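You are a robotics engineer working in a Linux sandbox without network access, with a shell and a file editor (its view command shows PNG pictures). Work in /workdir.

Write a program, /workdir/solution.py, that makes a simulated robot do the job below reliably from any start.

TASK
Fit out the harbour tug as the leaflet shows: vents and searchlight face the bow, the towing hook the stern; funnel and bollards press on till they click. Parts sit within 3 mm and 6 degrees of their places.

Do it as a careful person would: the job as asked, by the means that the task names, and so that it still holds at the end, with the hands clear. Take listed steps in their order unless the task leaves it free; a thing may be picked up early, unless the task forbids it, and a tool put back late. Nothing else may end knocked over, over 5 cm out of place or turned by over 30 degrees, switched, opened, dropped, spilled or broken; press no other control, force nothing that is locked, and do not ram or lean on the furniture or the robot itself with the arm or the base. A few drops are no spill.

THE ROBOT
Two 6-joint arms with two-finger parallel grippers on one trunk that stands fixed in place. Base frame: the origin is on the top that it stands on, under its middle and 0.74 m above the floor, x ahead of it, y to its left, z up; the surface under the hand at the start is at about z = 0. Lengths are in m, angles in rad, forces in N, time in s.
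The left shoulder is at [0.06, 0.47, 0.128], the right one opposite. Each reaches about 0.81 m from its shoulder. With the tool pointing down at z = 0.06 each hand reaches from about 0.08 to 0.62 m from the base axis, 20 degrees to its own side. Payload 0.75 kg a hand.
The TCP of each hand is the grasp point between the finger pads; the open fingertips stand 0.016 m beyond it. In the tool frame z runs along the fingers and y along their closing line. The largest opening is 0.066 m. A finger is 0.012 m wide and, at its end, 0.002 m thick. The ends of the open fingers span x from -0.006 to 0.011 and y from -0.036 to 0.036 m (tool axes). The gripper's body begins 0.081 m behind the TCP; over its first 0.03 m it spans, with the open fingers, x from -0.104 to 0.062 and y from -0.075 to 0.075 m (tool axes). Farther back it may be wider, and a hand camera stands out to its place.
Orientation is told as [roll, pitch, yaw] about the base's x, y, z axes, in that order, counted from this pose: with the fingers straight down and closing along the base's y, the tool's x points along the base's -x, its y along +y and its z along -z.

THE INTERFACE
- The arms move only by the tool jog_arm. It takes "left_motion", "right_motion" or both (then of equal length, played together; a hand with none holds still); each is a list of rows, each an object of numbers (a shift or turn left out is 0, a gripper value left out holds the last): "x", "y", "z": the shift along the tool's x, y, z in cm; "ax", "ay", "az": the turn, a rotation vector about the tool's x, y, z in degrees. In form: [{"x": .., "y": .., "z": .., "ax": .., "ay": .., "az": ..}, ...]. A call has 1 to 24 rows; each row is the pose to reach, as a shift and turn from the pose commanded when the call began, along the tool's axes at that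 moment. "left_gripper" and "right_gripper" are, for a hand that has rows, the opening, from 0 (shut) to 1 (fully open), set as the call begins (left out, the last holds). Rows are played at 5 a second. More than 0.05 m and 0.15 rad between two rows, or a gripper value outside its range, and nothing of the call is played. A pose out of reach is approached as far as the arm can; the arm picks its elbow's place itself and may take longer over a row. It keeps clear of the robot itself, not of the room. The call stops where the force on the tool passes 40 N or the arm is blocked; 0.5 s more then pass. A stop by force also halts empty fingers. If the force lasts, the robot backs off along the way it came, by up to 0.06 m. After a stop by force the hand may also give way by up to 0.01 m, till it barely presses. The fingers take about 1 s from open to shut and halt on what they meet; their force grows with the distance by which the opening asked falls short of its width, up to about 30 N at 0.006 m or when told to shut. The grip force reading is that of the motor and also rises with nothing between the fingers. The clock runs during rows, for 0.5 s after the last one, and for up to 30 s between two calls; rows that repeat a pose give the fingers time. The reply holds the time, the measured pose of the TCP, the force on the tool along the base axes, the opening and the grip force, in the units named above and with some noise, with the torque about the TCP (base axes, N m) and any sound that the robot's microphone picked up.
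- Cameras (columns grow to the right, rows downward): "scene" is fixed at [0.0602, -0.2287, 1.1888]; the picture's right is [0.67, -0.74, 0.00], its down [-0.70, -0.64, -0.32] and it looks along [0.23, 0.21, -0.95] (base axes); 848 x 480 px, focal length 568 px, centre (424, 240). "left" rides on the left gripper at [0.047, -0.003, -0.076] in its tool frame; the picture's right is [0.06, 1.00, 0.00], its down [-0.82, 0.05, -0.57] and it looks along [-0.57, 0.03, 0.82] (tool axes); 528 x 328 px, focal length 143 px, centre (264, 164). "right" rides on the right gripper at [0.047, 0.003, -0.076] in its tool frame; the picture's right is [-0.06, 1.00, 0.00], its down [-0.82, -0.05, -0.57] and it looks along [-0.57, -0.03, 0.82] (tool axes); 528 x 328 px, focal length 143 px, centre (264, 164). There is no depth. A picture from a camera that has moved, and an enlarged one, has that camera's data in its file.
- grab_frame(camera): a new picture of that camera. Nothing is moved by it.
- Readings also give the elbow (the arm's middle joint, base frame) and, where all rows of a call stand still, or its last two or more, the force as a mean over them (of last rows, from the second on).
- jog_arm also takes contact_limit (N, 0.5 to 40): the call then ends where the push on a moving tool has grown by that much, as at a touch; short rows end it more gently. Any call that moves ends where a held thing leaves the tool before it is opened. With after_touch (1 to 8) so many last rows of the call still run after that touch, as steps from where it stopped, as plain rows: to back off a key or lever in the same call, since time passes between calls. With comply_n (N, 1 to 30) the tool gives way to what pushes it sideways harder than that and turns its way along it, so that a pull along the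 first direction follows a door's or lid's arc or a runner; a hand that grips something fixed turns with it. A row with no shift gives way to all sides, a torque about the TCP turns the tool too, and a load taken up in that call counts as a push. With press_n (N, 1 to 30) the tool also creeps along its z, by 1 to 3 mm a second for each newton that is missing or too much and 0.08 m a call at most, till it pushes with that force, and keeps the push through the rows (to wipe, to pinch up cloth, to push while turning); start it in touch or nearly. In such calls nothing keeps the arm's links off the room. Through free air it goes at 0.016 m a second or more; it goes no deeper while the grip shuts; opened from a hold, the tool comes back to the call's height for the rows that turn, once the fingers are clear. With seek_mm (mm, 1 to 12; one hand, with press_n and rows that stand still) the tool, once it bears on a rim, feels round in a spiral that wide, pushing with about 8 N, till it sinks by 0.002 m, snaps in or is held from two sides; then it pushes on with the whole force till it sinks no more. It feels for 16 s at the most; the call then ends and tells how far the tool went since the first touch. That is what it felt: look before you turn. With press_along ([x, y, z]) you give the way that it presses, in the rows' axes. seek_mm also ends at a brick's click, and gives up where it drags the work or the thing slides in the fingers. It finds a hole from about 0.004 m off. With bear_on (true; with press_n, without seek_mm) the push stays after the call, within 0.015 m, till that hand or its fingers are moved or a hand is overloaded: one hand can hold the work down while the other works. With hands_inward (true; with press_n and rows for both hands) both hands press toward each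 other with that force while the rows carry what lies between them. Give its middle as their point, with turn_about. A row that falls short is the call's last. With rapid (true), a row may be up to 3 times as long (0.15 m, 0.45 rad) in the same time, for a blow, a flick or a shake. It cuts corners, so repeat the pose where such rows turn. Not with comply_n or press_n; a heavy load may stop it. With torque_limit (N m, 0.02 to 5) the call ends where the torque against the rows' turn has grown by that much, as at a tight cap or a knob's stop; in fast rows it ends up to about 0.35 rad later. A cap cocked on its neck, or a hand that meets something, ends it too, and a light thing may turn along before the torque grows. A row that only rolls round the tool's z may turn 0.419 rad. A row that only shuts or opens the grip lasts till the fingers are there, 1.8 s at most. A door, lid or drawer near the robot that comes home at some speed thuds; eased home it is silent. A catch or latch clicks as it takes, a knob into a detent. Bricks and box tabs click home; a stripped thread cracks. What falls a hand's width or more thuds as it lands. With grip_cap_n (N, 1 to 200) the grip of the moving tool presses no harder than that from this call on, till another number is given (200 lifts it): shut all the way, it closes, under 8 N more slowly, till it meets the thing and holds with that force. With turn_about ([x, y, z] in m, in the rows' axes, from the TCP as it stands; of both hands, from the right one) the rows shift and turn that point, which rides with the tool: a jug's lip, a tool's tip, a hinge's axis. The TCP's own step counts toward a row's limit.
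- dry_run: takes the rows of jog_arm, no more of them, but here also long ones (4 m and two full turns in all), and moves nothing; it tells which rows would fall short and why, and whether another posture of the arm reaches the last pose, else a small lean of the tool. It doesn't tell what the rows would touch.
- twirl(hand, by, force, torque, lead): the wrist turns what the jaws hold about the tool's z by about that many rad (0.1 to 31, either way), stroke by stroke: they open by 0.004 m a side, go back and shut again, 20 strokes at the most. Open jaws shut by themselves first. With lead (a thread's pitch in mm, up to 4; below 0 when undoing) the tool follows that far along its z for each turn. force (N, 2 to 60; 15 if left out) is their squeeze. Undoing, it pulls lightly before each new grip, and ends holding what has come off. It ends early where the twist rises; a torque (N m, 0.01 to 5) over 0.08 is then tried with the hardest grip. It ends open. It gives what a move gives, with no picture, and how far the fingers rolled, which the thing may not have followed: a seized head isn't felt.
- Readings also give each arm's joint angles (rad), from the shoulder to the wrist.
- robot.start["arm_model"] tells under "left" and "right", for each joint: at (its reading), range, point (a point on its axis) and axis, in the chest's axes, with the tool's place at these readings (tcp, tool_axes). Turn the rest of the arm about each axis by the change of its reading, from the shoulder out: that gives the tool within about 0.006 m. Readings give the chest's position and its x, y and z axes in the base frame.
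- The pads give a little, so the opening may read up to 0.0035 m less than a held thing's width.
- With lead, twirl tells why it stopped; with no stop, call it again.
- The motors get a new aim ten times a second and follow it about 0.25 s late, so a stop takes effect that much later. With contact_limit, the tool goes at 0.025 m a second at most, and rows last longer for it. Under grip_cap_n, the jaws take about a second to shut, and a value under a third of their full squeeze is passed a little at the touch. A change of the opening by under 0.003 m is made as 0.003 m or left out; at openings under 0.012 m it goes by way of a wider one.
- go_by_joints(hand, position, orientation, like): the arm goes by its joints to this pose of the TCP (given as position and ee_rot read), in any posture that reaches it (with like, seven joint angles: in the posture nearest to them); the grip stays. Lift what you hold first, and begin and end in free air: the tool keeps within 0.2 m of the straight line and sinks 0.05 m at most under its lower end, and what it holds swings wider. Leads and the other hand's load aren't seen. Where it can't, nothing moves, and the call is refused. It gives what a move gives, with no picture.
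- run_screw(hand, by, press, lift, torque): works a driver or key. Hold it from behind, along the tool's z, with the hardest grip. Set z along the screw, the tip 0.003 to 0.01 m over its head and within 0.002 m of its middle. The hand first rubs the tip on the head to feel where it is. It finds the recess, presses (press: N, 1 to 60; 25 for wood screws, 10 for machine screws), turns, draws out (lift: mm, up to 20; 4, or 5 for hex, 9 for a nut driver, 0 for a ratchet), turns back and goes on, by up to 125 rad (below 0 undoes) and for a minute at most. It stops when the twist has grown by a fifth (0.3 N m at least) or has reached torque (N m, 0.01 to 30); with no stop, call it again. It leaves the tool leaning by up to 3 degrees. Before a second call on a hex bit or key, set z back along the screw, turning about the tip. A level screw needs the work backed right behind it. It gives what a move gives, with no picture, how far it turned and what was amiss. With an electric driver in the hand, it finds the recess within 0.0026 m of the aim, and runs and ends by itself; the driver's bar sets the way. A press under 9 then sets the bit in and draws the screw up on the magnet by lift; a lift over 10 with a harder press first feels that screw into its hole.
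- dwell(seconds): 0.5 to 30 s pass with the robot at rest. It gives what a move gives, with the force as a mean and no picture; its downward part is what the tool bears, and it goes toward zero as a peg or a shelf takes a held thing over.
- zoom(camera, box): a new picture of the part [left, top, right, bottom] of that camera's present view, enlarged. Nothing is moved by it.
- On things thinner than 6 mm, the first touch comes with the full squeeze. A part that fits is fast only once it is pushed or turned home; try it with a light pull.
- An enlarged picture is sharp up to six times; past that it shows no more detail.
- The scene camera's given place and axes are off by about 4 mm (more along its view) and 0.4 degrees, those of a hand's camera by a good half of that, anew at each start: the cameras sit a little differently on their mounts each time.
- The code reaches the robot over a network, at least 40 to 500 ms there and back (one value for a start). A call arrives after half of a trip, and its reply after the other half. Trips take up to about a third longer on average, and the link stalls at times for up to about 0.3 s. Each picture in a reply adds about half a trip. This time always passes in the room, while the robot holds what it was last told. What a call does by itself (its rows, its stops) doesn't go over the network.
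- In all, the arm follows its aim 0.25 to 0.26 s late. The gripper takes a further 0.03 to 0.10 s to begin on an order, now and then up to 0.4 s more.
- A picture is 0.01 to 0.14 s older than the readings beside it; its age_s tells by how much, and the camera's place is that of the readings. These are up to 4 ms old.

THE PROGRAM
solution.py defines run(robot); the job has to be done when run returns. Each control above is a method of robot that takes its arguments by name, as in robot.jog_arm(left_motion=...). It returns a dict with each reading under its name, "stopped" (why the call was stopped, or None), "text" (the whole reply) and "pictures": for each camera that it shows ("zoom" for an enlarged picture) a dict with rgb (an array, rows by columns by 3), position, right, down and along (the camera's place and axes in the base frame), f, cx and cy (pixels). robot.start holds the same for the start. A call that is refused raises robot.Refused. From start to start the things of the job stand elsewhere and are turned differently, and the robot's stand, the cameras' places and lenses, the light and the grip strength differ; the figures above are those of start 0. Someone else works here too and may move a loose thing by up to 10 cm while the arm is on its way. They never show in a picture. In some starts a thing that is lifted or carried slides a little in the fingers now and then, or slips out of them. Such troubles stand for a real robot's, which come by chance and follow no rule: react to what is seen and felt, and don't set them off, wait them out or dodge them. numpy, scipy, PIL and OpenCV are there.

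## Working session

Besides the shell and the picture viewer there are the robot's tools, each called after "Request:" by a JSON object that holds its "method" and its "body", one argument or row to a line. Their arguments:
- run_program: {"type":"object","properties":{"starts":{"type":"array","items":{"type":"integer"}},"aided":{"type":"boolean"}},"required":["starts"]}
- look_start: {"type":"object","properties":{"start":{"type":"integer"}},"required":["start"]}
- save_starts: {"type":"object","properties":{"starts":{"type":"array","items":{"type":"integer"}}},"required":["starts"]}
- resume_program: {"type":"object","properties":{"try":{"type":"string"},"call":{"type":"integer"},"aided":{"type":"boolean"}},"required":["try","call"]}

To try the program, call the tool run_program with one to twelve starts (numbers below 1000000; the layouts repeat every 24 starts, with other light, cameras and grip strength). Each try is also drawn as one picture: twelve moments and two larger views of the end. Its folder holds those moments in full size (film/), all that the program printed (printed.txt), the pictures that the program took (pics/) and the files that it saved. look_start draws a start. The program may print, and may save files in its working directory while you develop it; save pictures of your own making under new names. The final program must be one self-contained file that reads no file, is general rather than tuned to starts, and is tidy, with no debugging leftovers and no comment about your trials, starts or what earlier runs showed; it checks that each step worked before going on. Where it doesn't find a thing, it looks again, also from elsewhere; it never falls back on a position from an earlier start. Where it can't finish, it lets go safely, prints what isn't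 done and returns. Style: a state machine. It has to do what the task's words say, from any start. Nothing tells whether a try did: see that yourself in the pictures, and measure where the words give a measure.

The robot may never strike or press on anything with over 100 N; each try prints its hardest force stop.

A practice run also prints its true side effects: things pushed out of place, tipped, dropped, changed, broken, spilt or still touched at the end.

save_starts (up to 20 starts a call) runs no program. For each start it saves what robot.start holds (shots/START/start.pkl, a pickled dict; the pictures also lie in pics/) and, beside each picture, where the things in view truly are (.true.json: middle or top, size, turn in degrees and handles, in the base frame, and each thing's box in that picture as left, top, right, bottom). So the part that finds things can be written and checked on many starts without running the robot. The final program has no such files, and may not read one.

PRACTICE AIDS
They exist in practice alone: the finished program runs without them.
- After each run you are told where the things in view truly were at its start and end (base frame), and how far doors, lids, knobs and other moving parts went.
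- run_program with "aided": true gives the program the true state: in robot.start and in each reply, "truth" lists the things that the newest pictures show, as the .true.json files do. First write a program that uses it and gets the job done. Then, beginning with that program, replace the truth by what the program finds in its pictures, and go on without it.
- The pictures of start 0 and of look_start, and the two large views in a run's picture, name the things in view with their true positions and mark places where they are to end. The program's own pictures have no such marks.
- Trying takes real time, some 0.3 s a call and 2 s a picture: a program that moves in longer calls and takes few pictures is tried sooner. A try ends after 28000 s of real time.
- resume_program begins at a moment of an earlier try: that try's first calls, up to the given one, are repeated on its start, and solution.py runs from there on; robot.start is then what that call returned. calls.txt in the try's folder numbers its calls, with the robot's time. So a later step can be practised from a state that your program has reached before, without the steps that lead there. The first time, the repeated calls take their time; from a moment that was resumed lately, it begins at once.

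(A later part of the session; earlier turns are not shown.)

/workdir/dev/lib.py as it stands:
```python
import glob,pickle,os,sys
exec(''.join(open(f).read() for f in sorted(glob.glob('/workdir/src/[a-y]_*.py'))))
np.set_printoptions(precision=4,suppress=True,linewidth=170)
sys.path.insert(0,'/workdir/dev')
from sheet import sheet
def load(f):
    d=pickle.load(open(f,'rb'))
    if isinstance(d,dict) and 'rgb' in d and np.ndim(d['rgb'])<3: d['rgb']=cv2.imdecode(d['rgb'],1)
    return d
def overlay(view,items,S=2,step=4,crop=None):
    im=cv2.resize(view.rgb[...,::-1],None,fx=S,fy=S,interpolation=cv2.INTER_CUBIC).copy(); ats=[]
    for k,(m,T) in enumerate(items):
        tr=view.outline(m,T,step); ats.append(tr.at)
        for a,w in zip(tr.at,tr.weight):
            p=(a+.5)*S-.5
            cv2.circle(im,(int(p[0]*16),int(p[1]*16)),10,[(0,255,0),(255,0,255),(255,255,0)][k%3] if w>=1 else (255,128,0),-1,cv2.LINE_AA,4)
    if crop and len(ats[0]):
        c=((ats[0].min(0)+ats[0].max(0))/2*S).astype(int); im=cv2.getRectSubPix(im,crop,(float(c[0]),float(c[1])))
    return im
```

```bash
cd /workdir && cat src/b_shape.py src/c_view.py
```

```text
# ---------------------------------------------------------------- shapes


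def oblong(z, length, width, x=0.0, y=0.0):
    """A level rectangular ring, sizes in mm."""
    return np.array([[x + sx * length / 2, y + sy * width / 2, z]
                     for sx, sy in ((1, 1), (-1, 1), (-1, -1), (1, -1))])


def oval(z, length, width=None, x=0.0, y=0.0, sides=20):
    """A level round or elliptic ring, sizes in mm."""
    a = (np.arange(sides) + 0.5) * 2 * np.pi / sides
    grow = 0.5 + 0.8 / sides ** 2
    return np.c_[x + grow * length * np.cos(a), y + grow * (width or length) * np.sin(a), np.full(sides, z)]


def edge_rows(a, b, left, right, radius=0.0, crease=1.0, rim=1.0, tone=(0, 0, 0)):
    """Edges as rows: two ends, two face normals, rounding, weights as a crease and as a rim, colour step."""
    return np.c_[a, b, left, right, np.outer(np.ones(len(a)), [radius, 0, rim, *tone])] + np.outer(
        crease, np.arange(18) == 13)


class Solid:
    """A convex body lofted through rings (mm), with edges rounded by a radius; the rings named as seams don't show."""

    def __init__(self, rings, colour=None, radius=0.0, place=None, crease=0.6, seams=()):
        rings = np.array(rings, float) * MM
        if place is not None:
            rings = apply(place, rings)
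        self.colour, self.radius, self.corners = colour, radius * MM, rings.reshape(-1, 3)
        centre = self.corners.mean(0)
        after = np.roll(rings, -1, 1)
        cells = (rings[:-1] + after[:-1] + rings[1:] + after[1:]) / 4
        sides = unit(np.cross(after[1:] - rings[:-1], rings[1:] - after[:-1]))
        sides *= np.sign(((cells - centre) * sides).sum(-1, keepdims=True))
        ends = rings[[0, -1]].mean(1)
        caps = unit(np.cross(rings[[0, -1], 0] - ends, rings[[0, -1], 1] - ends))
        caps *= np.sign(((ends - centre) * caps).sum(-1, keepdims=True))
        self.normals = np.r_[sides.reshape(-1, 3), caps]
        self.offsets = (self.corners @ self.normals.T).max(0) + self.radius
        count = rings.shape[1]
        below = np.r_[np.tile(caps[0], (1, count, 1)), sides]
        above = np.r_[sides, np.tile(caps[1], (1, count, 1))]
        ends_a, ends_b, left, right = (
            np.r_[u.reshape(-1, 3), v.reshape(-1, 3)]
            for u, v in ((rings, rings[:-1]), (after, rings[1:]), (below, np.roll(sides, 1, 1)), (above, sides)))
        sharp = crease * ((left * right).sum(1) < np.cos(40 * DEG))
        self.edges = edge_rows(ends_a, ends_b, left, right, self.radius, sharp)
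        for ring in seams:
            self.edges[ring * count:(ring + 1) * count, 13:15] = 0
        self.quads = np.stack([rings[:-1], after[:-1], after[1:], rings[1:]], 2).reshape(-1, 4, 3)
        self.rings, self.caps, self.sides = rings, caps, sides.reshape(-1, 3)

    def skin(self, pitch):
        """Points spread evenly over the surface, with their normals."""
        fans = [(np.broadcast_to(ring.mean(0), ring.shape), ring, np.roll(ring, -1, 0),
                 np.broadcast_to(cap, ring.shape)) for ring, cap in zip(self.rings[[0, -1]], self.caps)]
        fans += [(self.quads[:, 0], self.quads[:, k], self.quads[:, k + 1], self.sides) for k in (1, 2)]
        a, b, c, normal = (np.concatenate(part) for part in zip(*fans))
        area = np.cumsum(np.linalg.norm(np.cross(b - a, c - a), axis=1) / 2)
        index = np.arange(max(4, int(area[-1] / pitch ** 2))) + 0.5
        k = np.searchsorted(area, index / len(index) * area[-1])
        u, v = np.sqrt(index * 0.7548777 % 1)[:, None], (index * 0.5698403 % 1)[:, None]
        return a[k] + u * (b[k] - a[k]) + u * v * (c[k] - b[k]) + self.radius * normal[k], normal[k]


def block(length, width, bottom, top, colour=None, radius=0.0, x=0.0, y=0.0, **more):
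    return Solid([oblong(z, length - 2 * radius, width - 2 * radius, x, y) for z in (bottom + radius, top - radius)],
                 colour, radius, **more)


def turned(profile, colour=None, x=0.0, y=0.0, sides=20, **more):
    """A convex body of revolution from (height, diameter) pairs."""
    return Solid([oval(z, d, d, x, y, sides) for z, d in profile], colour, **more)


def drawn_lines(points, normal, other=None, **more):
    """Edge rows for a closed line (mm) on a face, or between two faces."""
    a = np.array(points, float) * MM
    left = np.broadcast_to(normal, a.shape)
    right = left if other is None else np.broadcast_to(other, a.shape)
    return edge_rows(a, np.roll(a, -1, 0), left, right, **more)


class Cover:
    """Convex bodies in one frame, which may hide things or stand in the way."""

    def __init__(self, placed):
        self.planes, low, high = [], [], []
        for solid, T in placed:
            normals, corners = solid.normals @ T[:3, :3].T, apply(T, solid.corners)
            self.planes.append(np.c_[normals, solid.offsets + normals @ T[:3, 3]].astype(np.float32))
            low.append(corners.min(0) - solid.radius)
            high.append(corners.max(0) + solid.radius)
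        self.low, self.high = np.reshape(low, (-1, 3)), np.reshape(high, (-1, 3))

    def hides(self, points, eye, margin=0.0, own=None):
        """Which of the points the eye can't see; own numbers the body that each point lies on."""
        hidden, sights = np.zeros(len(points), bool), np.float32(points - eye)
        centres, radii = (self.low + self.high) / 2 - eye, np.linalg.norm(self.high - self.low, axis=1) / 2 + margin
        grazing = np.sqrt(np.maximum((centres ** 2).sum(1) - radii ** 2, 0)) - (np.linalg.norm(centres, axis=1) < radii)
        passed = np.float32(centres) @ (sights / np.linalg.norm(sights, axis=1)[:, None]).T > np.float32(grazing)[:, None]
        if own is not None:
            passed &= own != np.arange(len(radii))[:, None]
        for k in np.nonzero(passed.any(1))[0]:
            rays = np.nonzero(passed[k] & ~hidden)[0]
            normals, limit = self.planes[k][:, :3], self.planes[k][:, 3:] + np.float32(margin)
            near = normals @ points[rays].T.astype(np.float32) - limit
            drop = near - (normals @ eye[:, None].astype(np.float32) - limit)
            falling = drop > 0
            cross = near / np.where(falling, drop, np.minimum(drop, -1e-9))
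            enter, leave = np.where(falling, cross, 0).max(0, initial=0), np.where(falling, 1, cross).min(0, initial=1)
            hidden[rays] = enter < leave
        return hidden

    def distance(self, points, most):
        """At least how far each point is from the bodies, told up to most."""
        distance = np.full(len(points), most, np.float32)
        points = np.ascontiguousarray(points.T, np.float32)
        low, high = points.min(1, initial=np.inf), points.max(1, initial=-np.inf)
        for k in np.nonzero(((self.low - most < high) & (self.high + most > low)).all(1))[0]:
            boxed = np.maximum(self.low[k, :, None] - points, points - self.high[k, :, None]).max(0)
            near = np.nonzero(boxed < distance)[0]
            planed = (self.planes[k][:, :3] @ points[:, near] - self.planes[k][:, 3:]).max(0)
            distance[near] = np.minimum(distance[near], np.maximum(planed, boxed[near]))
        return distance


class Model:
    """A rigid thing made of solids, of lines drawn on them, and of bulk whose edges aren't looked for."""

    def __init__(self, solids, lines=(), bulk=()):
        self.solids = list(solids) + list(bulk)
        self.edges = np.concatenate([s.edges for s in solids] + list(lines))
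        self.owner = np.full(len(self.edges), -1)
        own = [k for k, s in enumerate(solids) for _ in s.edges]
        self.owner[:len(own)] = own
        self.cover = Cover(self.placed(np.eye(4)))
        self.low, self.high = self.cover.low.min(0), self.cover.high.max(0)
        self.centre, self.size = (self.low + self.high) / 2, self.high - self.low
        self.box = np.array([[x, y, z] for x in (0, 1) for y in (0, 1) for z in (0, 1)]) * self.size + self.low
        skins = [s.skin(max(np.sort(self.size)[1] / 12, 1.8 * MM)) for s in self.solids]
        points, normals = (np.concatenate(part) for part in zip(*skins))
        outer = self.cover.distance(points + 0.3 * MM * normals, MM) > 0
        self.points, self.normals = points[outer], normals[outer]
        self.bearer = np.concatenate([np.full(len(p), k) for k, (p, _) in enumerate(skins)])[outer]
        self.colours = np.array([s.colour or "" for s in self.solids])[self.bearer]

    def placed(self, T):
        return [(solid, T) for solid in self.solids]

    def edge_samples(self, eye, step):
        """Edge numbers, shares along them and weights of the edge points that face the eye."""
        e = self.edges
        sight = eye - (e[:, 0:3] + e[:, 3:6]) / 2
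        length = np.linalg.norm(np.cross(e[:, 3:6] - e[:, 0:3], sight), axis=1) / (sight ** 2).sum(1)
        sight = unit(sight)
        a, b = (sight * e[:, 6:9]).sum(1), (sight * e[:, 9:12]).sum(1)
        weight = np.where((a > 0) != (b > 0), e[:, 14], e[:, 13] * (np.minimum(a, b) > 0.12))
        shown = np.nonzero(weight > 0)[0]
        if not len(shown):
            return shown, np.zeros(0), np.zeros(0)
        total = np.cumsum(length[shown])
        at = np.arange(step / 2, total[-1], step)
        k = np.searchsorted(total, at)
        return shown[k], 1 - (total[k] - at) / length[shown[k]], weight[shown[k]]

    def edge_points(self, eye, index, share):
        """Places and directions of edge samples, with the rounding as seen from the eye."""
        e = self.edges[index]
        way = unit(e[:, 3:6] - e[:, 0:3])
        points = e[:, 0:3] + share[:, None] * (e[:, 3:6] - e[:, 0:3])
        sight, out = eye - points, unit(e[:, 6:9] + e[:, 9:12])
        rim = ((sight * e[:, 6:9]).sum(1) > 0) != ((sight * e[:, 9:12]).sum(1) > 0)
        across = unit(np.cross(way, sight))
        across *= np.sign((across * out).sum(1, keepdims=True))
        return points + e[:, 12:13] * np.where(rim[:, None], across, out), way

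    def outline(self, eye, step):
        """The visible edge points, their directions and weights, and which samples they are."""
        index, share, weight = self.edge_samples(eye, step)
        points, way = self.edge_points(eye, index, share)
        keep = ~self.cover.hides(points, eye, -0.25 * MM, self.owner[index])
        return points[keep], way[keep], weight[keep], index[keep], share[keep]

    def surface(self, eye):
        """The visible surface points that have a colour, and their colours."""
        keep = ((unit(eye - self.points) * self.normals).sum(1) > 0.3) & (self.colours != "")
        keep[keep] = ~self.cover.hides(self.points[keep], eye, 0.2 * MM, self.bearer[keep])
        return self.points[keep], self.colours[keep]


# ---------------------------------------------------------------- pictures and fitting


class Camera:
    """The geometry of a picture: the camera's pose, and what blocks its sight, in some frame."""

    def __init__(self, picture, pose=None, blockers=()):
        self.f, self.centre = picture["f"], np.array([picture["cx"], picture["cy"]]) - 0.5
        self.shape = np.array(np.shape(picture["rgb"])[1::-1])
        self.told = camera_pose(picture)
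        self.put(self.told if pose is None else pose, blockers)

    def put(self, pose, blockers=()):
        self.pose, self.blockers = pose, Cover(list(blockers))
        return self

    def pixels(self, points):
        """Pixel places of points in the camera's own frame."""
        return self.f * points[..., :2] / np.maximum(points[..., 2:], 1e-3) + self.centre

    def project(self, points):
        return self.pixels(apply(inverse(self.pose), points))

    def rays(self, pixels):
        flat = (np.asarray(pixels, float) - self.centre) / self.f
        return np.concatenate([flat, np.ones_like(flat[..., :1])], -1) @ self.pose[:3, :3].T

    def on_level(self, pixels, z):
        rays = self.rays(pixels)
        return self.pose[:3, 3] + rays * (z - self.pose[2, 3]) / np.minimum(rays[..., 2:], -1e-3)

    def frames(self, points, border=4):
        """Which of the points lie within the picture."""
        local = apply(inverse(self.pose), points)
        at = self.pixels(local)
        return (local[:, 2] > 0.02) & (at > border).all(1) & (at < self.shape - 1 - border).all(1)

    def sees(self, points, margin=1.0 * MM, border=4):
        seen = self.frames(points, border)
        seen[seen] = ~self.blockers.hides(points[seen], self.pose[:3, 3], margin)
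        return seen

    def outline(self, model, T, step, blocked=True):
        """The model's edge points that this view shows, with their places and normals in the picture."""
        local = inverse(self.pose) @ T
        found = model.outline(inverse(local)[:3, 3], step / self.f)
        keep = self.sees(apply(T, found[0])) if blocked else slice(None)
        points, way, weight, index, share = (part[keep] for part in found)
        at = self.pixels(apply(local, points))
        along = unit(self.pixels(apply(local, points + 0.1 * MM * way)) - at)
        return Trace(points, at, along[:, ::-1] * [1, -1], weight, model.edges[index, 15:], local, index, share)


class View(Camera):
    """A picture, with the edges in it."""

    def __init__(self, picture, pose=None, blockers=()):
        super().__init__(picture, pose, blockers)
        self.rgb, self.fields = np.asarray(picture["rgb"]), {}
        self.image = cv2.GaussianBlur(self.rgb.astype(np.float32), (0, 0), 0.8)
        self.slope = [cv2.Sobel(self.image, cv2.CV_32F, dx, 1 - dx, scale=1 / 8) for dx in (1, 0)]
        self.level = cv2.GaussianBlur(self.image @ np.full(3, 1 / 3, np.float32), (0, 0), 2.5) + 25

    def crossings(self, trace, reach):
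        """Offsets and strengths of the picture's edges along the normals of a trace."""
        steps = np.arange(-reach - 1, reach + 2, dtype=np.float32)
        grid = (trace.at[:, None] + steps[:, None] * trace.normal[:, None]).astype(np.float32)
        gx, gy, level = (cv2.remap(layer, grid, None, cv2.INTER_LINEAR, borderMode=cv2.BORDER_REPLICATE)
                         for layer in (*self.slope, self.level))
        nx, ny = (trace.normal[:, k, None, None].astype(np.float32) for k in (0, 1))
        rise = gx * nx + gy * ny
        toned = np.maximum((rise * trace.tone[:, None]).sum(2), 0)
        across = np.where(trace.tone.any(1)[:, None], toned, np.sqrt((rise ** 2).mean(2)))
        along = np.sqrt(((gx * ny - gy * nx) ** 2).mean(2))
        a, b, c = across[:, :-2], across[:, 1:-1], across[:, 2:]
        offset = steps[1:-1] + np.clip(0.5 * (a - c) / np.minimum(a - 2 * b + c, -1e-6), -0.5, 0.5)
        contrast = np.maximum(b - 1.5 * along[:, 1:-1] - 0.3, 0) / level[:, 1:-1]
        strength = (b >= a) * (b > c) * contrast ** 2 / (contrast ** 2 + 0.02 ** 2)
        best = np.argsort(-strength, 1)[:, :5]
        return np.take_along_axis(offset, best, 1), np.take_along_axis(strength, best, 1)

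    def edge_field(self, blur):
        """For eight directions, how well (in per cent) an edge of that direction is met within about blur pixels."""
        if not self.fields:
            gx, gy = self.slope
            thirds = np.full(3, 1 / 3, np.float32)
            c, s = (gx * gx - gy * gy) @ thirds, (2 * gx * gy) @ thirds
            size = np.sqrt(np.hypot(c, s))
            contrast = np.maximum(size - 0.8 * cv2.blur(size, (11, 11)) - 0.3, 0) / self.level
            strength = 100 * contrast ** 2 / (contrast ** 2 + 0.02 ** 2) / np.maximum(size ** 2, 1e-6)
            turns = np.arange(8, dtype=np.float32) * np.float32(np.pi / 4)
            self.fields[0] = [np.uint8(np.maximum(2 * (c * np.cos(a) + s * np.sin(a)) - size ** 2, 0) * strength + 0.5)
                              for a in turns]
        if blur not in self.fields:
            disc = cv2.getStructuringElement(cv2.MORPH_ELLIPSE, (2 * (blur // 2) + 1,) * 2)
            self.fields[blur] = np.int8([cv2.GaussianBlur(cv2.dilate(layer, disc), (0, 0), 0.3 + blur / 3)
                                         for layer in self.fields[0]])
        return self.fields[blur]

    def look_up(self, layers, which, points):
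        """Values of picture layers at points (x, y, z) of the camera's frame; 0 outside the picture."""
        x, y, z = points
        scale = np.float32(self.f) / np.maximum(z, 1e-3)
        column, row = ((flat * scale + np.float32(middle + 0.5)).astype(np.int32) for flat, middle in zip((x, y), self.centre))
        width, height = map(int, self.shape)
        inside = (column >= 0) & (column < width) & (row >= 0) & (row < height)
        return layers.take(np.int32(which) * (width * height) + row * width + column, mode="clip") * inside

    def edge_scores(self, trace, moves, blur):
        """The support for a trace after each of the moves, which are given in the camera's frame."""
        points = np.float32(np.c_[apply(trace.local, trace.points), np.ones(len(trace.at))].T)
        moved = np.float32(moves[:, :3].swapaxes(0, 1)) @ points
        return self.look_up(self.edge_field(blur), trace.directions(), moved) @ trace.shares() / 100

    def jacobian(self, trace):
        """How the edge points move along their normals with a twist of the thing."""
        P = apply(trace.local, trace.points)
        pull = np.c_[trace.normal, -(trace.normal * P[:, :2]).sum(1) / P[:, 2]] * (self.f / P[:, 2:])
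        pull = pull @ trace.local[:3, :3]
        return np.c_[pull, np.cross(trace.points, pull)]


class Trace:
    """Edge points of a model as one view shows them."""

    def __init__(self, points, at, normal, weight, tone, local, index, share):
        self.points, self.at, self.normal, self.weight, self.tone = points, at, normal, weight, tone
        self.local, self.index, self.share = local, index, share

    def shares(self):
        return np.float32(self.weight / self.weight.sum())

    def directions(self):
        return np.rint(np.arctan2(self.normal[:, 1], self.normal[:, 0]) / (np.pi / 8)).astype(int) % 8


class Fit:
    """A fitted pose with its covariance and the share of the outline that the picture bears out."""

    def __init__(self, pose, cov, support=0.0, count=0, info=None):
        self.pose, self.cov, self.support, self.count, self.info = pose, cov, support, count, info
        self.score = support


def camera_pose(picture):
    axes = np.array([picture["right"], picture["down"], picture["along"]]).T
    u, _, v = np.linalg.svd(axes)
    return frame(picture["position"], u @ v)


def refine(model, views, start, cov, reaches=(8, 4, 3), step=4.0, prior=None):
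    """Draws a model's edges onto those of the pictures; cov is the doubt about the prior pose."""
    T, prior = start, start if prior is None else prior
    stiffness = np.linalg.inv(cov)
    fit = Fit(T, cov)
    for reach in reaches:
        traces = [(view, view.outline(model, T, step)) for view in views]
        traces = [(view, trace) for view, trace in traces if len(trace.at) > 3]
        if not traces:
            return Fit(T, cov)
        found = [view.crossings(trace, max(reach, 3)) for view, trace in traces]
        offset, strength = (np.concatenate(part) for part in zip(*found))
        J = np.concatenate([view.jacobian(trace) for view, trace in traces])
        weight = np.concatenate([trace.weight for _, trace in traces])
        away, twist = to_twist(inverse(prior) @ T), np.zeros(6)
        for width in np.geomspace(reach / 2, max(reach / 5, 0.7), 6):
            likely = strength * np.exp(-0.5 * ((offset - (J @ twist)[:, None]) / width) ** 2)
            total = likely.sum(1)
            aim = (likely * offset).sum(1) / np.maximum(total, 1e-9)
            trust = weight * total / (total + 0.2) * min(1, step / 12) / width ** 2
            info = (J.T * trust) @ J
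            twist = np.linalg.solve(info + stiffness, (J.T * trust) @ aim - stiffness @ away)
        T = T @ from_twist(twist)
        near = (strength * np.exp(-0.5 * ((offset - (J @ twist)[:, None]) / 1.2) ** 2)).max(1)
        fit = Fit(T, np.linalg.inv(info + stiffness), weight @ near / weight.sum(), len(weight), info)
    return fit


def guesses(model, view, T, cov, budget=6000, keep=3):
    """The poses, within the doubt about T, at which the model's edges meet most of the picture's."""
    trace = view.outline(model, T, 4.0)
    if len(trace.at) > 160:
        trace = view.outline(model, T, len(trace.at) / 35)
    if len(trace.at) < 8:
        return [], 0.0
    root = np.linalg.cholesky(cov)
    pull = view.jacobian(trace) @ root
    power, ways = np.linalg.eigh(pull.T @ pull / len(pull))
    sways, ways = np.sqrt(np.maximum(power[:1:-1], 1e-9)), root @ ways[:, :1:-1]
    step = 2.0
    while np.prod(2 * (3 * sways // step) + 1) > 2 * budget:
        step *= 1.2
    grid = np.stack(np.meshgrid(*[np.arange(-(3 * s // step), 3 * s // step + 1) * step / s for s in sways]), -1)
    grid = grid.reshape(-1, len(sways))
    grid = grid[np.linalg.norm(grid, axis=1) < 3.3]
    twists = grid @ ways.T
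    moves = frames(twists[:, :3], Rotation.from_rotvec(twists[:, 3:]).as_matrix())
    scores = view.edge_scores(trace, trace.local @ moves @ inverse(trace.local), 2 * int(0.8 * step + 0.5) + 1)
    scores = scores - 0.006 * (grid ** 2).sum(1)
    found = []
    while len(found) < keep and scores.max() > (0.8 * found[0][0] if found else -1):
        k = scores.argmax()
        found.append((scores[k], T @ moves[k]))
        scores[np.linalg.norm((grid - grid[k]) * sways, axis=1) < 2.5 * step] = -2
    return [(score, pose) for score, pose in found], step


def locate(model, view, T, cov, step=4.0, budget=6000):
    """Fits a model near the pose T, searching as widely as the doubt about it asks."""
    found, coarse = guesses(model, view, T, cov, budget)
    reaches = [int(reach) for reach in np.geomspace(max(2.5 * coarse, 6), 3, 3 + (coarse > 3))]
    fits = [refine(model, [view], pose, cov, reaches, step, T) for _, pose in found]
    return max(fits, key=lambda fit: fit.support, default=Fit(T, cov))
```

```bash
cd /workdir && cat src/d_things.py; cat dev/log.py dev/rE.py dev/mk.sh dev/lg.sh
```

```text
# ---------------------------------------------------------------- the kit and its surroundings (sizes in mm)

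DECK, BAY_FLOOR = 78.0, 64.0


def along_x(z, x=0.0):
    return frame([x * MM, 0, z * MM], rot_y(np.pi / 2))


def along_y(z):
    return frame([0, 0, z * MM], rot_x(-np.pi / 2))


def stud(length, width, bottom, height=8.0, x=0.0, y=0.0, colour="brass"):
    rings = [oblong(bottom + z, length - less, width - less, x, y)
             for z, less in ((0, 0), (height - 1.2, 0), (height, 2.4))]
    return Solid(rings, colour, crease=0.3)


def pin(diameter, bottom, height, x, y=0.0):
    profile = [(bottom, diameter), (bottom + height - 1.2, diameter), (bottom + height, diameter - 2.4)]
    return turned(profile, "brass", x, y, sides=12, crease=0.3)


def portholes(width, places, z, diameter):
    ring = oval(0, diameter, sides=12)
    return [drawn_lines(np.c_[ring[:, 0] + x, np.full(12, side * width / 2), ring[:, 1] + z], [0, side, 0], crease=0.7)
            for side in (1, -1) for x in places]


def prism(outline, bottom, top):
    return Solid([np.c_[outline, np.broadcast_to(z, len(outline))] for z in (bottom, top)])


def hull_model():
    """The hull on its stand: x runs to the bow, from between the hatches; z runs up from the table."""
    stations = np.arange(23)
    x = 8 - 220 * np.cos(np.pi * stations / 22)
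    y = [0, 12.84, 24.88, 36, 45.79, 54, 60.41, 64.97, 67.89, 69.41, 69.9, 69.9, 69.69, 68.09, 64.74, 59.3, 51.99,
         43.14, 33.12, 23.07, 13.26, 5.18, 0]
    z = DECK + np.interp(stations, [0, 12, 13, 14, 15, 16, 17, 18, 19, 22],
                         [6.94, 7.38, 8.15, 9.52, 11.2, 13.17, 15.29, 17.62, 19.12, 22.03])
    half = np.c_[x, y, z]
    outer = np.r_[half, half[-2:0:-1] * [1, -1, 1]]
    faces, corners = (unit(np.cross(UP, np.roll(outer, -1, 0) - np.roll(outer, k, 0))) for k in (0, 1))
    inner = outer - 3.15 * corners
    lines = [drawn_lines(inner, UP, tone=(0, 0, 1)), drawn_lines(outer, UP, faces, crease=0, tone=[-0.33] * 3)]
    lines += [drawn_lines(oblong(DECK, 93, 59, side * 50.5), UP, tone=(-1, 0, 0.6)) for side in (1, -1)]
    fittings = [pin(6, DECK, 8, x, side * y) for x, y in ((-157, 37), (130, 40)) for side in (1, -1)]
    fittings += [stud(length, width, DECK, 8, x)
                 for x, length, width in ((-167, 22, 6), (-111, 6, 6), (118, 6, 6), (163, 8, 18))]
    plan = outer[:, :2]
    rail = [prism(np.r_[plan[[k - 1, k]], inner[[k, k - 1], :2]], DECK, outer[[k - 1, k, k, k - 1], 2])
            for k in range(len(outer))]
    deck = [prism(clipped(plan + 2 * corners[:, :2], low, high), BAY_FLOOR, DECK) for low, high in (
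        ((-300, -99), (-97, 99)), ((97, -99), (300, 99)), ((-97, 29.5), (97, 99)), ((-97, -99), (97, -29.5)),
        ((-4, -30), (4, 30)))]
    body = Solid([np.c_[plan[::2] * scale, np.full(22, z)] for z, scale in (
        (12, (0.72, 0.45)), (25, (0.85, 0.73)), (45, (0.96, 0.97)), (BAY_FLOOR, (1.0, 1.05)))])
    return Model(fittings, lines, rail + deck + [body, block(296, 96, 0, 8, x=4), block(350, 30, 0, 20, x=4)])


def clipped(outline, low, high):
    """The part of a convex outline that lies within a box."""
    box = np.float32([low, (high[0], low[1]), high, (low[0], high[1])])
    return cv2.intersectConvexConvex(np.float32(outline), box)[1][:, 0].astype(float)


def leaflet_model():
    """The leaflet on its prop, from the middle of its lower edge; x runs away from the reader."""
    lean = frame(axes=rot_y(-60 * DEG))
    return Model([block(299, 423, -1.5, 0, x=149.5, place=lean)], bulk=[block(190, 423, 0, 3, x=98)])


def ballast_weight(length=34, width=26, height=22, rounding=1):
    return Model([block(length, width, 0, height, "lead", rounding)])


def battery_pack(length=34.8, width=18.6, height=25.4, rounding=2.5, strap=5.6):
    return Model([block(length, width, 0, height, "blue", rounding),
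                  block(strap, width + 0.6, 0.5, height + 0.4, "white", 0.8)])


def radio_receiver(length=28, width=22, height=21, rounding=1.4, label=18, label_width=6):
    return Model([block(length, width, 0, height, "green", rounding),
                  block(label, label_width, height - 1, height + 0.4, "black")])


def drive_motor(length=35, width=22, plate=5, diameter=21, drum=30, axle=17.4, band=6, saddle=25.5, saddle_width=15):
    ends = [(-drum / 2, diameter - 2), (1 - drum / 2, diameter), (drum / 2 - 1, diameter), (drum / 2, diameter - 2)]
    return Model([block(length, width, 0, plate, "black", 0.6), block(saddle, saddle_width, plate, 10, "black", crease=0),
                  turned(ends, "steel", place=along_x(axle), crease=0.3),
                  turned([(-band / 2, diameter + 0.3), (band / 2, diameter + 0.3)], "red", place=along_x(axle))])


def engine_casing(length=92, width=58, height=36, rounding=1.2, funnel=20, vent=-24, vent_side=18, port=25, pitch=23):
    return Model([block(length, width, 0, height, "ochre", rounding), pin(14, height, 10, funnel)]
                 + [stud(6, 6, height, 8, vent, side * vent_side) for side in (1, -1)],
                 portholes(width, np.arange(-1.5, 2) * pitch, port, 7.2))


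def deckhouse(length=92, width=58, height=42, rounding=1.3, tenon=16, tenon_length=24, tenon_width=28, buoy=-28,
              outside=18.7, inside=9.7, port=29.7, pitch=30.6):
    return Model([block(length, width, 0, height, "white", rounding),
                  stud(tenon_length, tenon_width, height, 8, tenon, colour="wood"),
                  turned([(height, outside), (height + 3, outside)], None, buoy)],
                 portholes(width, np.arange(-1, 2) * pitch, port, 7.8) + [drawn_lines(oval(height + 3, inside, x=buoy), UP)])


def wheelhouse(length=44, width=46, height=34, rounding=1.2, tenon_length=24, tenon_width=28, sill=14.3, lintel=27,
               post=3.7):
    panes = [drawn_lines([rot_z(k * np.pi / 2) @ [across / 2, side * (along / 2 - post), z]
                          for side, z in ((1, sill), (1, lintel), (-1, lintel), (-1, sill))],
                         rot_z(k * np.pi / 2)[:, 0], crease=0.5)
             for k, (across, along) in enumerate([(length, width), (width, length)] * 2)]
    return Model([block(length, width, 0, height, "brown", rounding),
                  stud(tenon_length, tenon_width, height, 5, colour="wood")], panes)


def wheelhouse_roof(length=50, width=54, height=11, rounding=2):
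    return Model([block(length, width, 0, height, "pale", rounding), stud(6, 6, height)])


def searchlight(foot=13, height=12, diameter=15, drum=15.2, axle=19.5, lens=13):
    ends = [(-drum / 2, diameter - 2), (1 - drum / 2, diameter), (drum / 2 - 1, diameter), (drum / 2, diameter - 2)]
    return Model([block(foot, foot, 0, height, "brass", 0.6), turned(ends, "brass", place=along_x(axle), crease=0.3),
                  turned([(drum / 2 - 1, lens), (drum / 2 + 0.5, lens)], "white", place=along_x(axle))])


def mast(foot=18, height=16, thick=7.5, thin=5.5, yard=101.7, yard_length=44, spar=2.7, ball=7.6, top=131):
    round_off = [(top + ball / 2 * (np.sin(a) - 1), ball * np.cos(a)) for a in np.linspace(-1.3, 1.3, 5)]
    return Model([block(foot, foot, 0, height, "white", 1),
                  turned([(height, thick), (top - 0.8 * ball, thin)], "pine", sides=12, crease=0),
                  turned([(-yard_length / 2, spar), (yard_length / 2, spar)], "pine", place=along_y(yard), sides=12, crease=0),
                  turned(round_off, "brass", sides=12, crease=0)])


def anchor_winch(length=22, width=32, height=11, rounding=1, axle=19.5, cheek=18.1, outer=14, inner=11, drum=12):
    return Model([block(length, width, 0, height, "fir", rounding),
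                  turned([(-inner, drum), (inner, drum)], "rope", place=along_y(axle))]
                 + [turned([(side * inner, cheek), (side * outer, cheek)], "fir", place=along_y(axle), crease=0.3)
                    for side in (1, -1)])


def towing_post(side=14, height=27.3, rounding=1.5, arm=20, thick=4.2, elbow=-13.5, tip=-15.2, tip_height=28.3):
    rise = frame([elbow * MM, 0, arm * MM], rot_y(np.arctan2(tip - elbow, tip_height - arm)))
    return Model([block(side, side, 0, height, "red", rounding),
                  turned([(elbow - 1, thick), (-side / 2, thick)], "red", place=along_x(arm), sides=10, crease=0),
                  turned([(0, thick), (np.hypot(tip - elbow, tip_height - arm), thick)], "red", place=rise, sides=10, crease=0)])


def lifeboat(length=56, width=25.3, chock=36, chock_width=18, keel=11, keel_length=45, keel_width=19, bilge=15.3,
             bilge_length=52.2, bilge_width=24.2, sheer=22, ridge=26, ridge_length=36, ridge_width=4, fullness=0.8):
    def lofted(*rings):
        a = np.arange(24) * np.pi / 12
        x, y = np.cos(a) / 2, np.sign(np.sin(a)) * np.abs(np.sin(a)) ** fullness / 2
        return [np.c_[x * long, y * wide, np.full(24, z)] for z, long, wide in rings]
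    gunwale = (sheer, length, width)
    return Model([block(chock, chock_width, 0, keel, "brown", 0.8),
                  Solid(lofted((keel, keel_length, keel_width), (bilge, bilge_length, bilge_width), gunwale), "rust", crease=0),
                  Solid(lofted(gunwale, (ridge, ridge_length, ridge_width)), "cream", crease=0)])


def funnel(diameter=32, band=34, band_top=46, height=62, bore=14.6):
    bands = ((0, band, "yellow"), (band, band_top, "red"), (band_top, height, "black"))
    return Model([turned([(low, diameter), (high, diameter)], colour, sides=28) for low, high, colour in bands],
                 [drawn_lines(oval(0, bore), -UP, crease=0.5)])


def cowl_vent(foot=13, height=12, neck=9.4, axle=34.1, back=-4.2, front=8, narrow=9.9, belly=15.6, mouth=17, throat=14.7):
    cowl = [(back, narrow), ((back + front) / 2, belly), (front, mouth)]
    return Model([block(foot, foot, 0, height, "white", 1), turned([(height, neck), (axle, neck)], "white", sides=14, crease=0),
                  turned(cowl, "white", place=along_x(axle), crease=0),
                  turned([(front - 0.5, throat), (front + 0.1, throat)], "maroon", place=along_x(axle))])


def bollard(diameter=15, flange=2, foot=3.4, shaft=11.5, neck=16, brim=18.3, brim_top=20.1, height=21.9, cap=14.6, crown=9.5, bore=6.6):
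    return Model([turned([(0, diameter), (flange, diameter), (foot, shaft)], "black", sides=24, crease=0.7),
                  turned([(foot, shaft), (neck, shaft)], "black", sides=24, seams=(0, 1)),
                  turned([(neck, shaft), (brim, cap), (brim_top, cap), (height, crown)], "black", sides=24, seams=(0,))],
                 [drawn_lines(oval(0, bore), -UP, crease=2.0, tone=[0.58] * 3)])


def finger_solids(opening):
    """The fingers in the tool frame: blade, shank and carriage of each."""
    sections = ((16.3, -1.7, 8.5, 0, 0.8), (-19.2, -14.4, 15.6, 3.5, 13.2), (-45, -23, 26, 5, 24), (-81, -26, 29, 2, 41))
    solids = []
    for side in (1, -1):
        rings = [oblong(z, front - back, thick, (front + back) / 2, side * (opening / MM / 2 + inset + thick / 2))
                 for z, back, front, inset, thick in sections]
        solids += [Solid(rings[k:k + 2], crease=0.3) for k in range(3)]
    return solids


def finger_model(opening):
    solids = finger_solids(opening)
    model = Model(solids[::3], bulk=solids[1:3] + solids[4:])
    model.edges[(model.edges[:, 2] < 0) & (model.edges[:, 5] < 0), 13:15] = 0
    return model


def standing_things():
    """The camera's pole and the arms' feet, in the base frame."""
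    pole = frame([0, 0, 0.09], rot_y(-17 * DEG))
    solids = [turned([(0, 104), (45, 104)], sides=12), turned([(45, 100), (100, 84)], sides=8),
              turned([(0, 52), (700, 52)], sides=8, place=pole)]
    for y in (470, -470):
        solids += [turned([(0, 212), (12, 212)], x=60, y=y, sides=12), turned([(12, 136), (85, 136)], x=60, y=y, sides=12),
                   turned([(85, 112), (165, 112)], x=60, y=y, sides=12), block(150, 124, 0, 65, x=-50, y=y)]
    return [(solid, np.eye(4)) for solid in solids]


HULL, LEAFLET = hull_model(), leaflet_model()
HAND_BODY = [block(54, 152, -112, -81, x=1.5), block(86, 52, -150, -88, x=-63), block(44, 32, -105, -69, x=42),
             block(62, 72, -230, -112)]
LINK = block(76, 84, -35, 335)


# ---- development logging
import pickle,os,time,traceback
exec(open('/workdir/dev/ck.py').read())
np.set_printoptions(precision=1,suppress=True,linewidth=200)
LOGF=open('log.txt','w'); T0=time.time(); G={}; MOVES=[]; EVENTS=[]
def log(*a): print(f"{G['rig'].reading['time'] if 'rig' in G else 0:6.1f}",*a,file=LOGF,flush=True)
def event(*a): EVENTS.append(f"{G['rig'].reading['time']:.0f}s "+' '.join(map(str,a))); log('EVENT',*a)
def tw(A,B): return to_twist(inverse(A)@B)*np.r_[[1e3]*3,[1/DEG]*3]
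def btw(A,B): return np.r_[(B[:3,3]-A[:3,3])*1e3,Rotation.from_matrix(B[:3,:3]@A[:3,:3].T).as_rotvec()/DEG]
def wrapf(name,after,holder=None):
    f=getattr(holder,name) if holder else globals()[name]
    def g(*a,**k):
        r=f(*a,**k); after(r,*a,**k); return r
    setattr(holder,name,g) if holder else globals().__setitem__(name,g)
def _shot(r,s,rig,camera,picture):
    G['n']=n=s.n=s.number; site=G['site']; job=G['job']
    os.makedirs('d',exist_ok=True); d=dict(picture); d['rgb']=cv2.imencode('.jpg',picture['rgb'],[cv2.IMWRITE_JPEG_QUALITY,97])[1]
    d.update(cam=camera,est=s.pose(),tool=s.tool() if s.arm else None,opening=s.opening if s.arm else None,hull=site.hull() if site.hull_start is not None else None,leaflet=site.leaflet,
      arms=[(a.side,p) for a,p in s.postures.items()],doubt0=s.reach(np.eye(4))@rig.errors.cov@s.reach(np.eye(4)).T,state=G.get('state'),slot=site.slots.index(job.slot) if job.slot else None,seat=job.seat,
      things=[(t.kind.name,t.pose,t.cov,site.slots.index(t.slot) if t.slot else None,t.grip if t.holder else None,t is job.thing) for t in site.things])
    pickle.dump(d,open(f"d/{n:03d}_{G.get('state')}.pkl",'wb'))
wrapf('__init__',_shot,Shot)
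def _call(r,s,control,**k):
    G['calls']=G.get('calls',0)+1
    if r.get('stopped'): log('   STOP',control,r['stopped'])
    for l in r.get('text','').split('\n'):
        if l.startswith('heard') or l and not l.startswith(('time','left','right','chest','stop')) and control not in('zoom','grab_frame'):
            log('   TEXT',l)
            if 'thud' in l: event('thud in',G.get('state'),G['job'].thing.kind.name if G['job'].thing else '')
wrapf('call',_call,Rig)
_follow=Arm.follow
def follow(s,path,pace=.04,push=None,*a,**k):
    q0,a0=s.told_joints(),s.motors.solve(s.aim)[0]; r=_follow(s,path,pace,push,*a,**k); P=np.atleast_2d(path)
    MOVES.append(dict(side=s.side,t=s.rig.reading['time'],q0=q0,a0=a0,path=P-s.rig.errors.of_joints(s,P),q=s.told_joints(),aim=s.motors.solve(s.aim)[0],push=push,pace=pace,stopped=r,state=G.get('state'),load=bool(s.load),force=s.rig.reading[s.side+'_force']))
    if G.get('state') in VERBOSE: log('      move',btw(s.chain.pose(P[-1]),s.pose()),f"push {-push[2]:.0f}" if push is not None else '',s.rig.reading[s.side+'_force'] if push is not None else '')
    return r
Arm.follow=follow; VERBOSE=('pick','insert','set_down','press','nudge')
def fs(f): return 'None' if f is None else f'sup{f.support:.2f} n{f.count} tint{f.tinted:.2f} sh{f.shown:.2f} s{f.score:.0f}'
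def _confirm(f,s,kind,T,cov):
    if G.get('state') in ('verify','align','press') or G.get('state')=='approach' and T is G['job'].thing.pose: log(f'   #{s.shot.n} confirm',kind.name,fs(f),btw(T,f.pose))
wrapf('confirm',_confirm,Search)
_sg=study_grip
def study_grip(site,arm):
    g=arm.load.grip; f=_sg(site,arm); log(f"   #{G['n']} grip",fs(f),tw(PAD,arm.load.grip@inverse(g)@PAD),'w',round(arm.opening()*1e3,1))
    if f is None: event('grip not seen',arm.load.kind.name,G['n'])
    return f
_lh=Site.learn_from_hull
def lh(s,shot):
    A=inverse(shot.pose())@s.hull(); r=_lh(s,shot)
    if r is None: log(f'   #{shot.n} hull not fitted')
    elif shot.arm:
        p=frame(shot.tool()[:3,3]); log(f'   #{shot.n} hull surprise',btw(p,r@inverse(shot.pose()@A)@p),'rest',btw(p,r@inverse(s.hull())@p))
    return r
Site.learn_from_hull=lh
wrapf('grasp',lambda r,access,thing,width:(log if r else event)('   grasp',r,thing.kind.name,f'w {access.arm.opening()*1e3:.1f} of {width*1e3:.1f}'))
wrapf('bear_down',lambda r,arm,target,force,*a,**k:log(f'   bear {force} left {r*1e3:.1f}',*(['at',btw(G['job'].seat,arm.pose()@arm.load.grip)] if arm.load else [])))
wrapf('add',lambda r,s,t:log(f"   #{G['n']} found",t.kind.name,(t.middle()*1e3).round(),f'up{t.pose[2,2]:.1f} sh{t.shown:.2f}',t.sure),Site)
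def _stud(r,site,arm,slot,ground): G['stud']=btw(ground@slot.place,r@slot.place)[:2]; log(f"   #{G['n']} stud",G['stud'])
wrapf('study_stud',_stud)
wrapf('try_seat',lambda r,site,arm,seat,hunch,force:log('   TRY',arm.load.kind.name,r,G['job'].pecks,btw(seat,arm.pose()@arm.load.grip),f'rise {rise_over(seat,arm.pose()@arm.load.grip,arm.load.model)*1e3:.1f} lean {np.arccos(-arm.pose()[2,2])/DEG:.0f}'))
wrapf('press_home',lambda r,arm,forces:(log if r else event)('   click',r,G['job'].thing.kind.name,G['state']))
wrapf('study_seated',lambda r,site,shot,thing,seat:(log if r[1] else event)(f'   #{shot.n} seated',r[1],thing.kind.name,fs(r[0]),btw(seat,r[0].pose)))
def acc(m,a): return f"{np.arccos(-a.tool[2,2])/DEG:.0f}d o{(a.opening-m.width)*1000:.0f} c{a.cost:.1f}{' side' if len(a.loaded)>1 else ''}" if a else '-'
def step(job,state):
    G['state']=state.__name__; m=job.move
    if state.__name__ in CHECK: save_ck(job,state.__name__,f"ck/{G.get('calls',0):04d}_{state.__name__}.pkl")
    log(state.__name__,f"@{G.get('calls',0)}",*([job.thing.kind.name,m.arm.side,f"w{m.width*1e3:.0f} [{acc(m,m.take)} sk{gap(m.take.tool@m.take.grip,m.thing.pose)[1]/DEG:.0f}|{acc(m,m.leave)}]",'seat' if m.target and m.target.seated else 'stage',(job.thing.middle()*1e3).round()] if state.__name__=='approach' else []))
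    if state.__name__ in ('look_about','give_up','nudge'): event(state.__name__,job.thing.kind.name if job.thing else '')
    return state()
def finish(job):
    pickle.dump(MOVES,open('moves.pkl','wb')); print('; '.join(' '.join(e.split())[:70] for e in EVENTS)[:500]); print('fitted',sum(bool(s.thing) for s in job.site.slots),'time',job.rig.reading['time'],'real',round(time.time()-T0),'cpu',round(time.process_time()))
def begin(robot):
    if robot.start['time']>0.5:
        job,G['first'],G['calls']=load_ck(robot,open('/workdir/dev/resume.txt').read().strip())
    else:
        job=Job(robot); G['first']='wake'; os.makedirs('ck',exist_ok=True); pickle.dump(dict(robot.start),open('ck/start.pkl','wb'))
    G.update(job=job,rig=job.rig,site=job.site); return job
CHECK=('choose','align','survey','recover','look_about','verify')
def run(robot):
    job=begin(robot); state=getattr(job,G['first']); n=0
    try:
        while state and n<450 and not os.path.exists('/workdir/dev/STOP'):
            n+=1
            try: state=step(job,state)
            except Trouble as t: event('TROUBLE',G['state'],job.thing.kind.name if job.thing else '',t); state=job.recover
    except Exception: log(traceback.format_exc()); print(traceback.format_exc()[-300:])
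    finish(job)
#!/bin/bash
# usage: mk.sh script.py  -> solution.py = src + script
cd /workdir; cat src/[a-y]_*.py "$@" > solution.py
#!/bin/bash
# lg.sh RUN_startK from to : compact log between two times
awk -v a=$2 -v b=$3 '$1+0>=a && $1+0<=b' runs/$1/log.txt | grep -v -E "${4:-      move| found |hull surprise| inspect @|(carry|align|insert|verify|choose|pick) @}" | cut -c1-${W:-150}
```

```bash
cd /workdir && cat dev/show.py dev/off.py dev/bundle.py; ls dev | tr '\n' ' '; grep -n "vent" runs/022_start4/log.txt | head -40
```

```text
# show.py run n n n ... [-o]: pictures with overlay of believed things
from off import *
run=sys.argv[1]; ims=[]; W=int(os.environ.get('W',528))
for n in sys.argv[2:]:
    f=glob.glob(f'runs/{run}*/d/{int(n):03d}_*.pkl')[0]; d=load(f); v=View(d,d['est'])
    items=[(KIND[t[0]].model,t[1] if t[4] is None else d['tool']@t[4]) for t in d['things'] if t[5] and (t[4] is None or d['tool'] is not None)] if os.environ.get('O') else []
    im=overlay(v,items,1,6) if items else v.rgb[...,::-1].copy()
    cv2.putText(im,os.path.basename(f)[:-4],(3,14),0,.5,(0,255,255),1); ims.append(im)
sheet(ims,'t1.png',min(len(ims),int(os.environ.get('C',3))),W)
# offline stand-ins for Site / Shot from saved pictures
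from refit import *
import time
SLOTS=kit_slots(); KINDS=list(dict.fromkeys(s.kind for s in SLOTS)); KIND={k.name:k for k in KINDS}
KIND['tug searchlight']=KIND['searchlight']; KIND['deck bollard']=KIND['bollard']
class FakeRobot:
    def __init__(s,st): s.start=st
RIG=Rig(FakeRobot(load('/workdir/shots/0/start.pkl')))
class OShot:
    def __init__(s,f):
        s.d=d=load(f) if isinstance(f,str) else f; s.name=f; s.number=RIG.shots=RIG.shots+1; s.camera=d['cam']; s.view=View(d); s.arm=RIG.arms.get(s.camera); s.opening=d['opening']
        s.postures={RIG.arms[h]:p for h,p in d['arms']}
    def tool(s): return s.d['tool']
    def pose(s): return s.d['est']
    def doubt(s,T): A=adjoint(inverse(T)); return A@s.d['doubt0']@A.T+Shot.wobble(s,T)
def osite(d):
    site=Site(RIG); site.hull_start=d['hull']; site.leaflet=d['leaflet']; return site
G={}; exec(open('/workdir/dev/ck.py').read())
def ck(run,n=None):
    fs=sorted(glob.glob(f'/workdir/runs/{run}*/ck/[0-9]*.pkl')); f=fs[-1] if n is None else [f for f in fs if int(os.path.basename(f)[:4])==n][-1]
    return load_ck(None,f)[0]
from lib import *
def bundle(build,p,free,obs,iters=5,reach=4,psig=None,step=3,verbose=True):
    """obs: list of dict(views, T, cov, prior). Fits params and poses. A view may carry .arg for build."""
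    p=dict(p); p0=dict(p); free=list(free); n=len(free)
    for it in range(iters):
        cache={}
        def models(v):
            a=getattr(v,'arg',None)
            if a not in cache:
                b=(lambda q:build(q)) if a is None else (lambda q:build(q,a))
                cache[a]=(b(p),[b({**p,k:p[k]+.05}) for k in free])
            return cache[a]
        Hs=np.diag([1/(psig or {}).get(k,3.)**2 for k in free]); g=Hs@np.array([p0[k]-p[k] for k in free]); sup=[]; res=[]
        for o in obs:
            if not hasattr(o['views'][0],'arg'):
                f=refine(models(o['views'][0])[0],o['views'],o['T'],o['cov'],(reach,3),step,prior=o.get('prior')); o['T']=f.pose; o['sup']=f.support; sup.append(f.support)
                if f.support<o.get('min',0.45): continue
            Js=[];Ks=[];ds=[];ws=[]
            for v in o['views']:
                m,ms=models(v); tr=v.outline(m,o['T'],step)
                if len(tr.at)<4: continue
                eye=inverse(tr.local)[:3,3]; off,st=v.crossings(tr,reach); wd=max(reach/3,.9)
                lk=st*np.exp(-.5*(off/wd)**2); tot=lk.sum(1); ds.append((lk*off).sum(1)/np.maximum(tot,1e-9)); ws.append(tr.weight*tot/(tot+.2))
                Js.append(v.jacobian(tr)); Ks.append(np.array([((v.pixels(apply(tr.local,mm.edge_points(eye,tr.index,tr.share)[0]))-tr.at)*tr.normal).sum(1)/.05 for mm in ms]).T)
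            if not Js: continue
            J,K,d,w=map(np.concatenate,(Js,Ks,ds,ws)); w=w*.25; res.append(np.sqrt((w*d*d).sum()/max(w.sum(),1e-9)))
            S=np.linalg.inv(o['cov']); away=to_twist(inverse(o.get('prior',o['T']))@o['T'])
            A=(J.T*w)@J+S; B=(J.T*w)@K; X=np.linalg.solve(A,np.c_[B,(J.T*w)@d-S@away])
            Hs+=(K.T*w)@K-B.T@X[:,:n]; g+=(K.T*w)@d-B.T@X[:,n]; o['X']=X
        dp=np.linalg.solve(Hs,g)
        for k,x in zip(free,dp): p[k]+=x
        for o in obs:
            if 'X' in o: X=o.pop('X'); o['T']=o['T']@from_twist(X[:,n]-X[:,:n]@dp)
        if verbose and (verbose>1 or it==iters-1): print(it,'sup',np.round([np.min(sup or [0]),np.mean(sup or [0])],3),'rms',np.round(np.mean(res),3),'step',np.abs(dp).max().round(2))
    return p,dict(zip(free,np.sqrt(np.diag(np.linalg.inv(Hs)))))
def show(p): print({k:round(float(v),2) for k,v in p.items()})
T7.pkl b1.py b2.py base0.py bundle.py c1.py ck.py col.pkl common.py f0.py f1.py h0.py h1.pkl h1.py h2.pkl h2.py h3.py h4.pkl h4.py h5.py hullp.py i1.py i2.py i3.py i4.py j1.py j2.py j3.py j4.py j5.py j6.py j7.py k0.py k1.py k2.py k3.py k4.py kinds0.py l1.py lg.sh lib.py log.py m1.py m2.py m3.py m4.py mk.sh mos.py mos7.pkl off.py p1.py p2.py partsp.py plan_view.py pp.pkl q1.py q2.py q3.py q4.py rA.py rB.py rC.py rD.py rE.py rF.py rG.py rS.py rail.npy refit.py resume.txt s1.py s2.py s3.py s4.py s5.py s6.py sheet.py show.py tmp_things.py v1.py v2.py v3.py v4.py v5.py v6.py x0.py 52:  89.0    #78 found cowl vent [445. 196.  19.] up1.0 sh1.00 True
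56: 100.2    #92 found cowl vent [472.  55.  21.] up1.0 sh1.00 True
705: 708.7 approach @621 cowl vent left w13 [7d o14 c1.7 sk0|7d o14 c1.8] seat [445. 196.  19.]
706: 716.4    #228 confirm cowl vent sup0.78 n170 tint0.47 sh1.00 s85 [-1.4 -0.1  1.3  0.2 -0.3  0.7]
713: 723.2    grasp True cowl vent w 12.4 of 13.0
725: 733.3 approach @638 cowl vent left w13 [nand o14 c0.2 sk0|0d o14 c0.7] seat [330. 280.  21.]
726: 736.6    #230 confirm cowl vent sup0.73 n149 tint0.83 sh1.00 s90 [ 0.2  1.8  0.3 -0.1  0.1  0.1]
733: 743.3    grasp True cowl vent w 12.0 of 13.0
748: 753.2    TRY cowl vent False 1 [ 1.4  1.4 11.  -0.1 -0.3  0.2] rise 11.0 lean 1
757: 757.9    TRY cowl vent False 2 [ 3.   1.8 12.5 -0.1  0.1  0.2] rise 12.5 lean 1
768: 762.9    TRY cowl vent True 3 [-1.3  0.5 -0.6 -0.1  1.   0.3] rise -0.5 lean 1
774: 766.8    #240 seated True cowl vent sup0.65 n218 tint0.71 sh1.00 s59 [-0.3  0.4  0.3  0.3  0.4 -0.2]
776: 766.8 approach @676 cowl vent left w13 [13d o16 c5.5 sk11|8d o14 c1.2] seat [472.  55.  21.]
777: 770.2    #241 confirm cowl vent sup0.68 n189 tint0.79 sh1.00 s108 [-1.5  0.3  1.   0.3 -0.1  0.4]
784: 776.6    grasp True cowl vent w 12.2 of 13.0
799: 793.1 approach @695 cowl vent left w13 [7d o14 c0.5 sk0|8d o14 c1.2] seat [330. 280.  21.]
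800: 794.2    #244 confirm cowl vent sup0.70 n151 tint0.91 sh1.00 s91 [-1.5 -7.4 -0.1  0.1  0.1  0.9]
807: 801.2    grasp True cowl vent w 12.0 of 13.0
822: 811.4    TRY cowl vent False 1 [ 3.8  1.6 12.3 -0.6 -0.4  0.2] rise 12.4 lean 8
831: 816.1    TRY cowl vent False 2 [ 4.2  0.1 17.9 -0.8 -0.6  0.7] rise 18.1 lean 8
840: 821.3    TRY cowl vent False 3 [ 4.2  1.5 14.9 -0.4 -0.4  0.2] rise 15.0 lean 8
849: 826.0    TRY cowl vent False 4 [ 3.9  2.7 12.1 -0.3 -0.1  0.1] rise 12.2 lean 8
858: 830.7    TRY cowl vent False 5 [ 2.3  1.9 12.1 -0.5 -0.3  0.1] rise 12.2 lean 8
867: 835.5    TRY cowl vent False 6 [ 3.8  2.3 10.7 -0.3 -0.2  0.1] rise 10.8 lean 8
883: 842.7    TRY cowl vent False 7 [ 2.6  1.5 15.5 -0.2 -0.2  0.1] rise 15.5 lean 8
892: 847.4    TRY cowl vent False 8 [ 2.4  2.4 11.6 -0.  -0.  -0.1] rise 11.6 lean 8
901: 851.7    TRY cowl vent False 9 [ 1.2  4.2 10.   0.1 -0.  -0. ] rise 10.0 lean 8
910: 856.3    TRY cowl vent False 10 [ 3.5  0.2 19.4 -0.7 -0.6  0.7] rise 19.6 lean 9
919: 861.0    TRY cowl vent False 11 [ 2.2  2.1 11.  -0.2 -0.1  0.3] rise 11.0 lean 8
930: 866.5    TRY cowl vent True 12 [-0.5  0.7 -1.   0.5  0.2  0.2] rise -0.9 lean 8
936: 870.6    #267 seated True cowl vent sup0.68 n205 tint0.70 sh1.00 s67 [-0.1  0.5 -0.   0.1 -0.5  0.2]
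```

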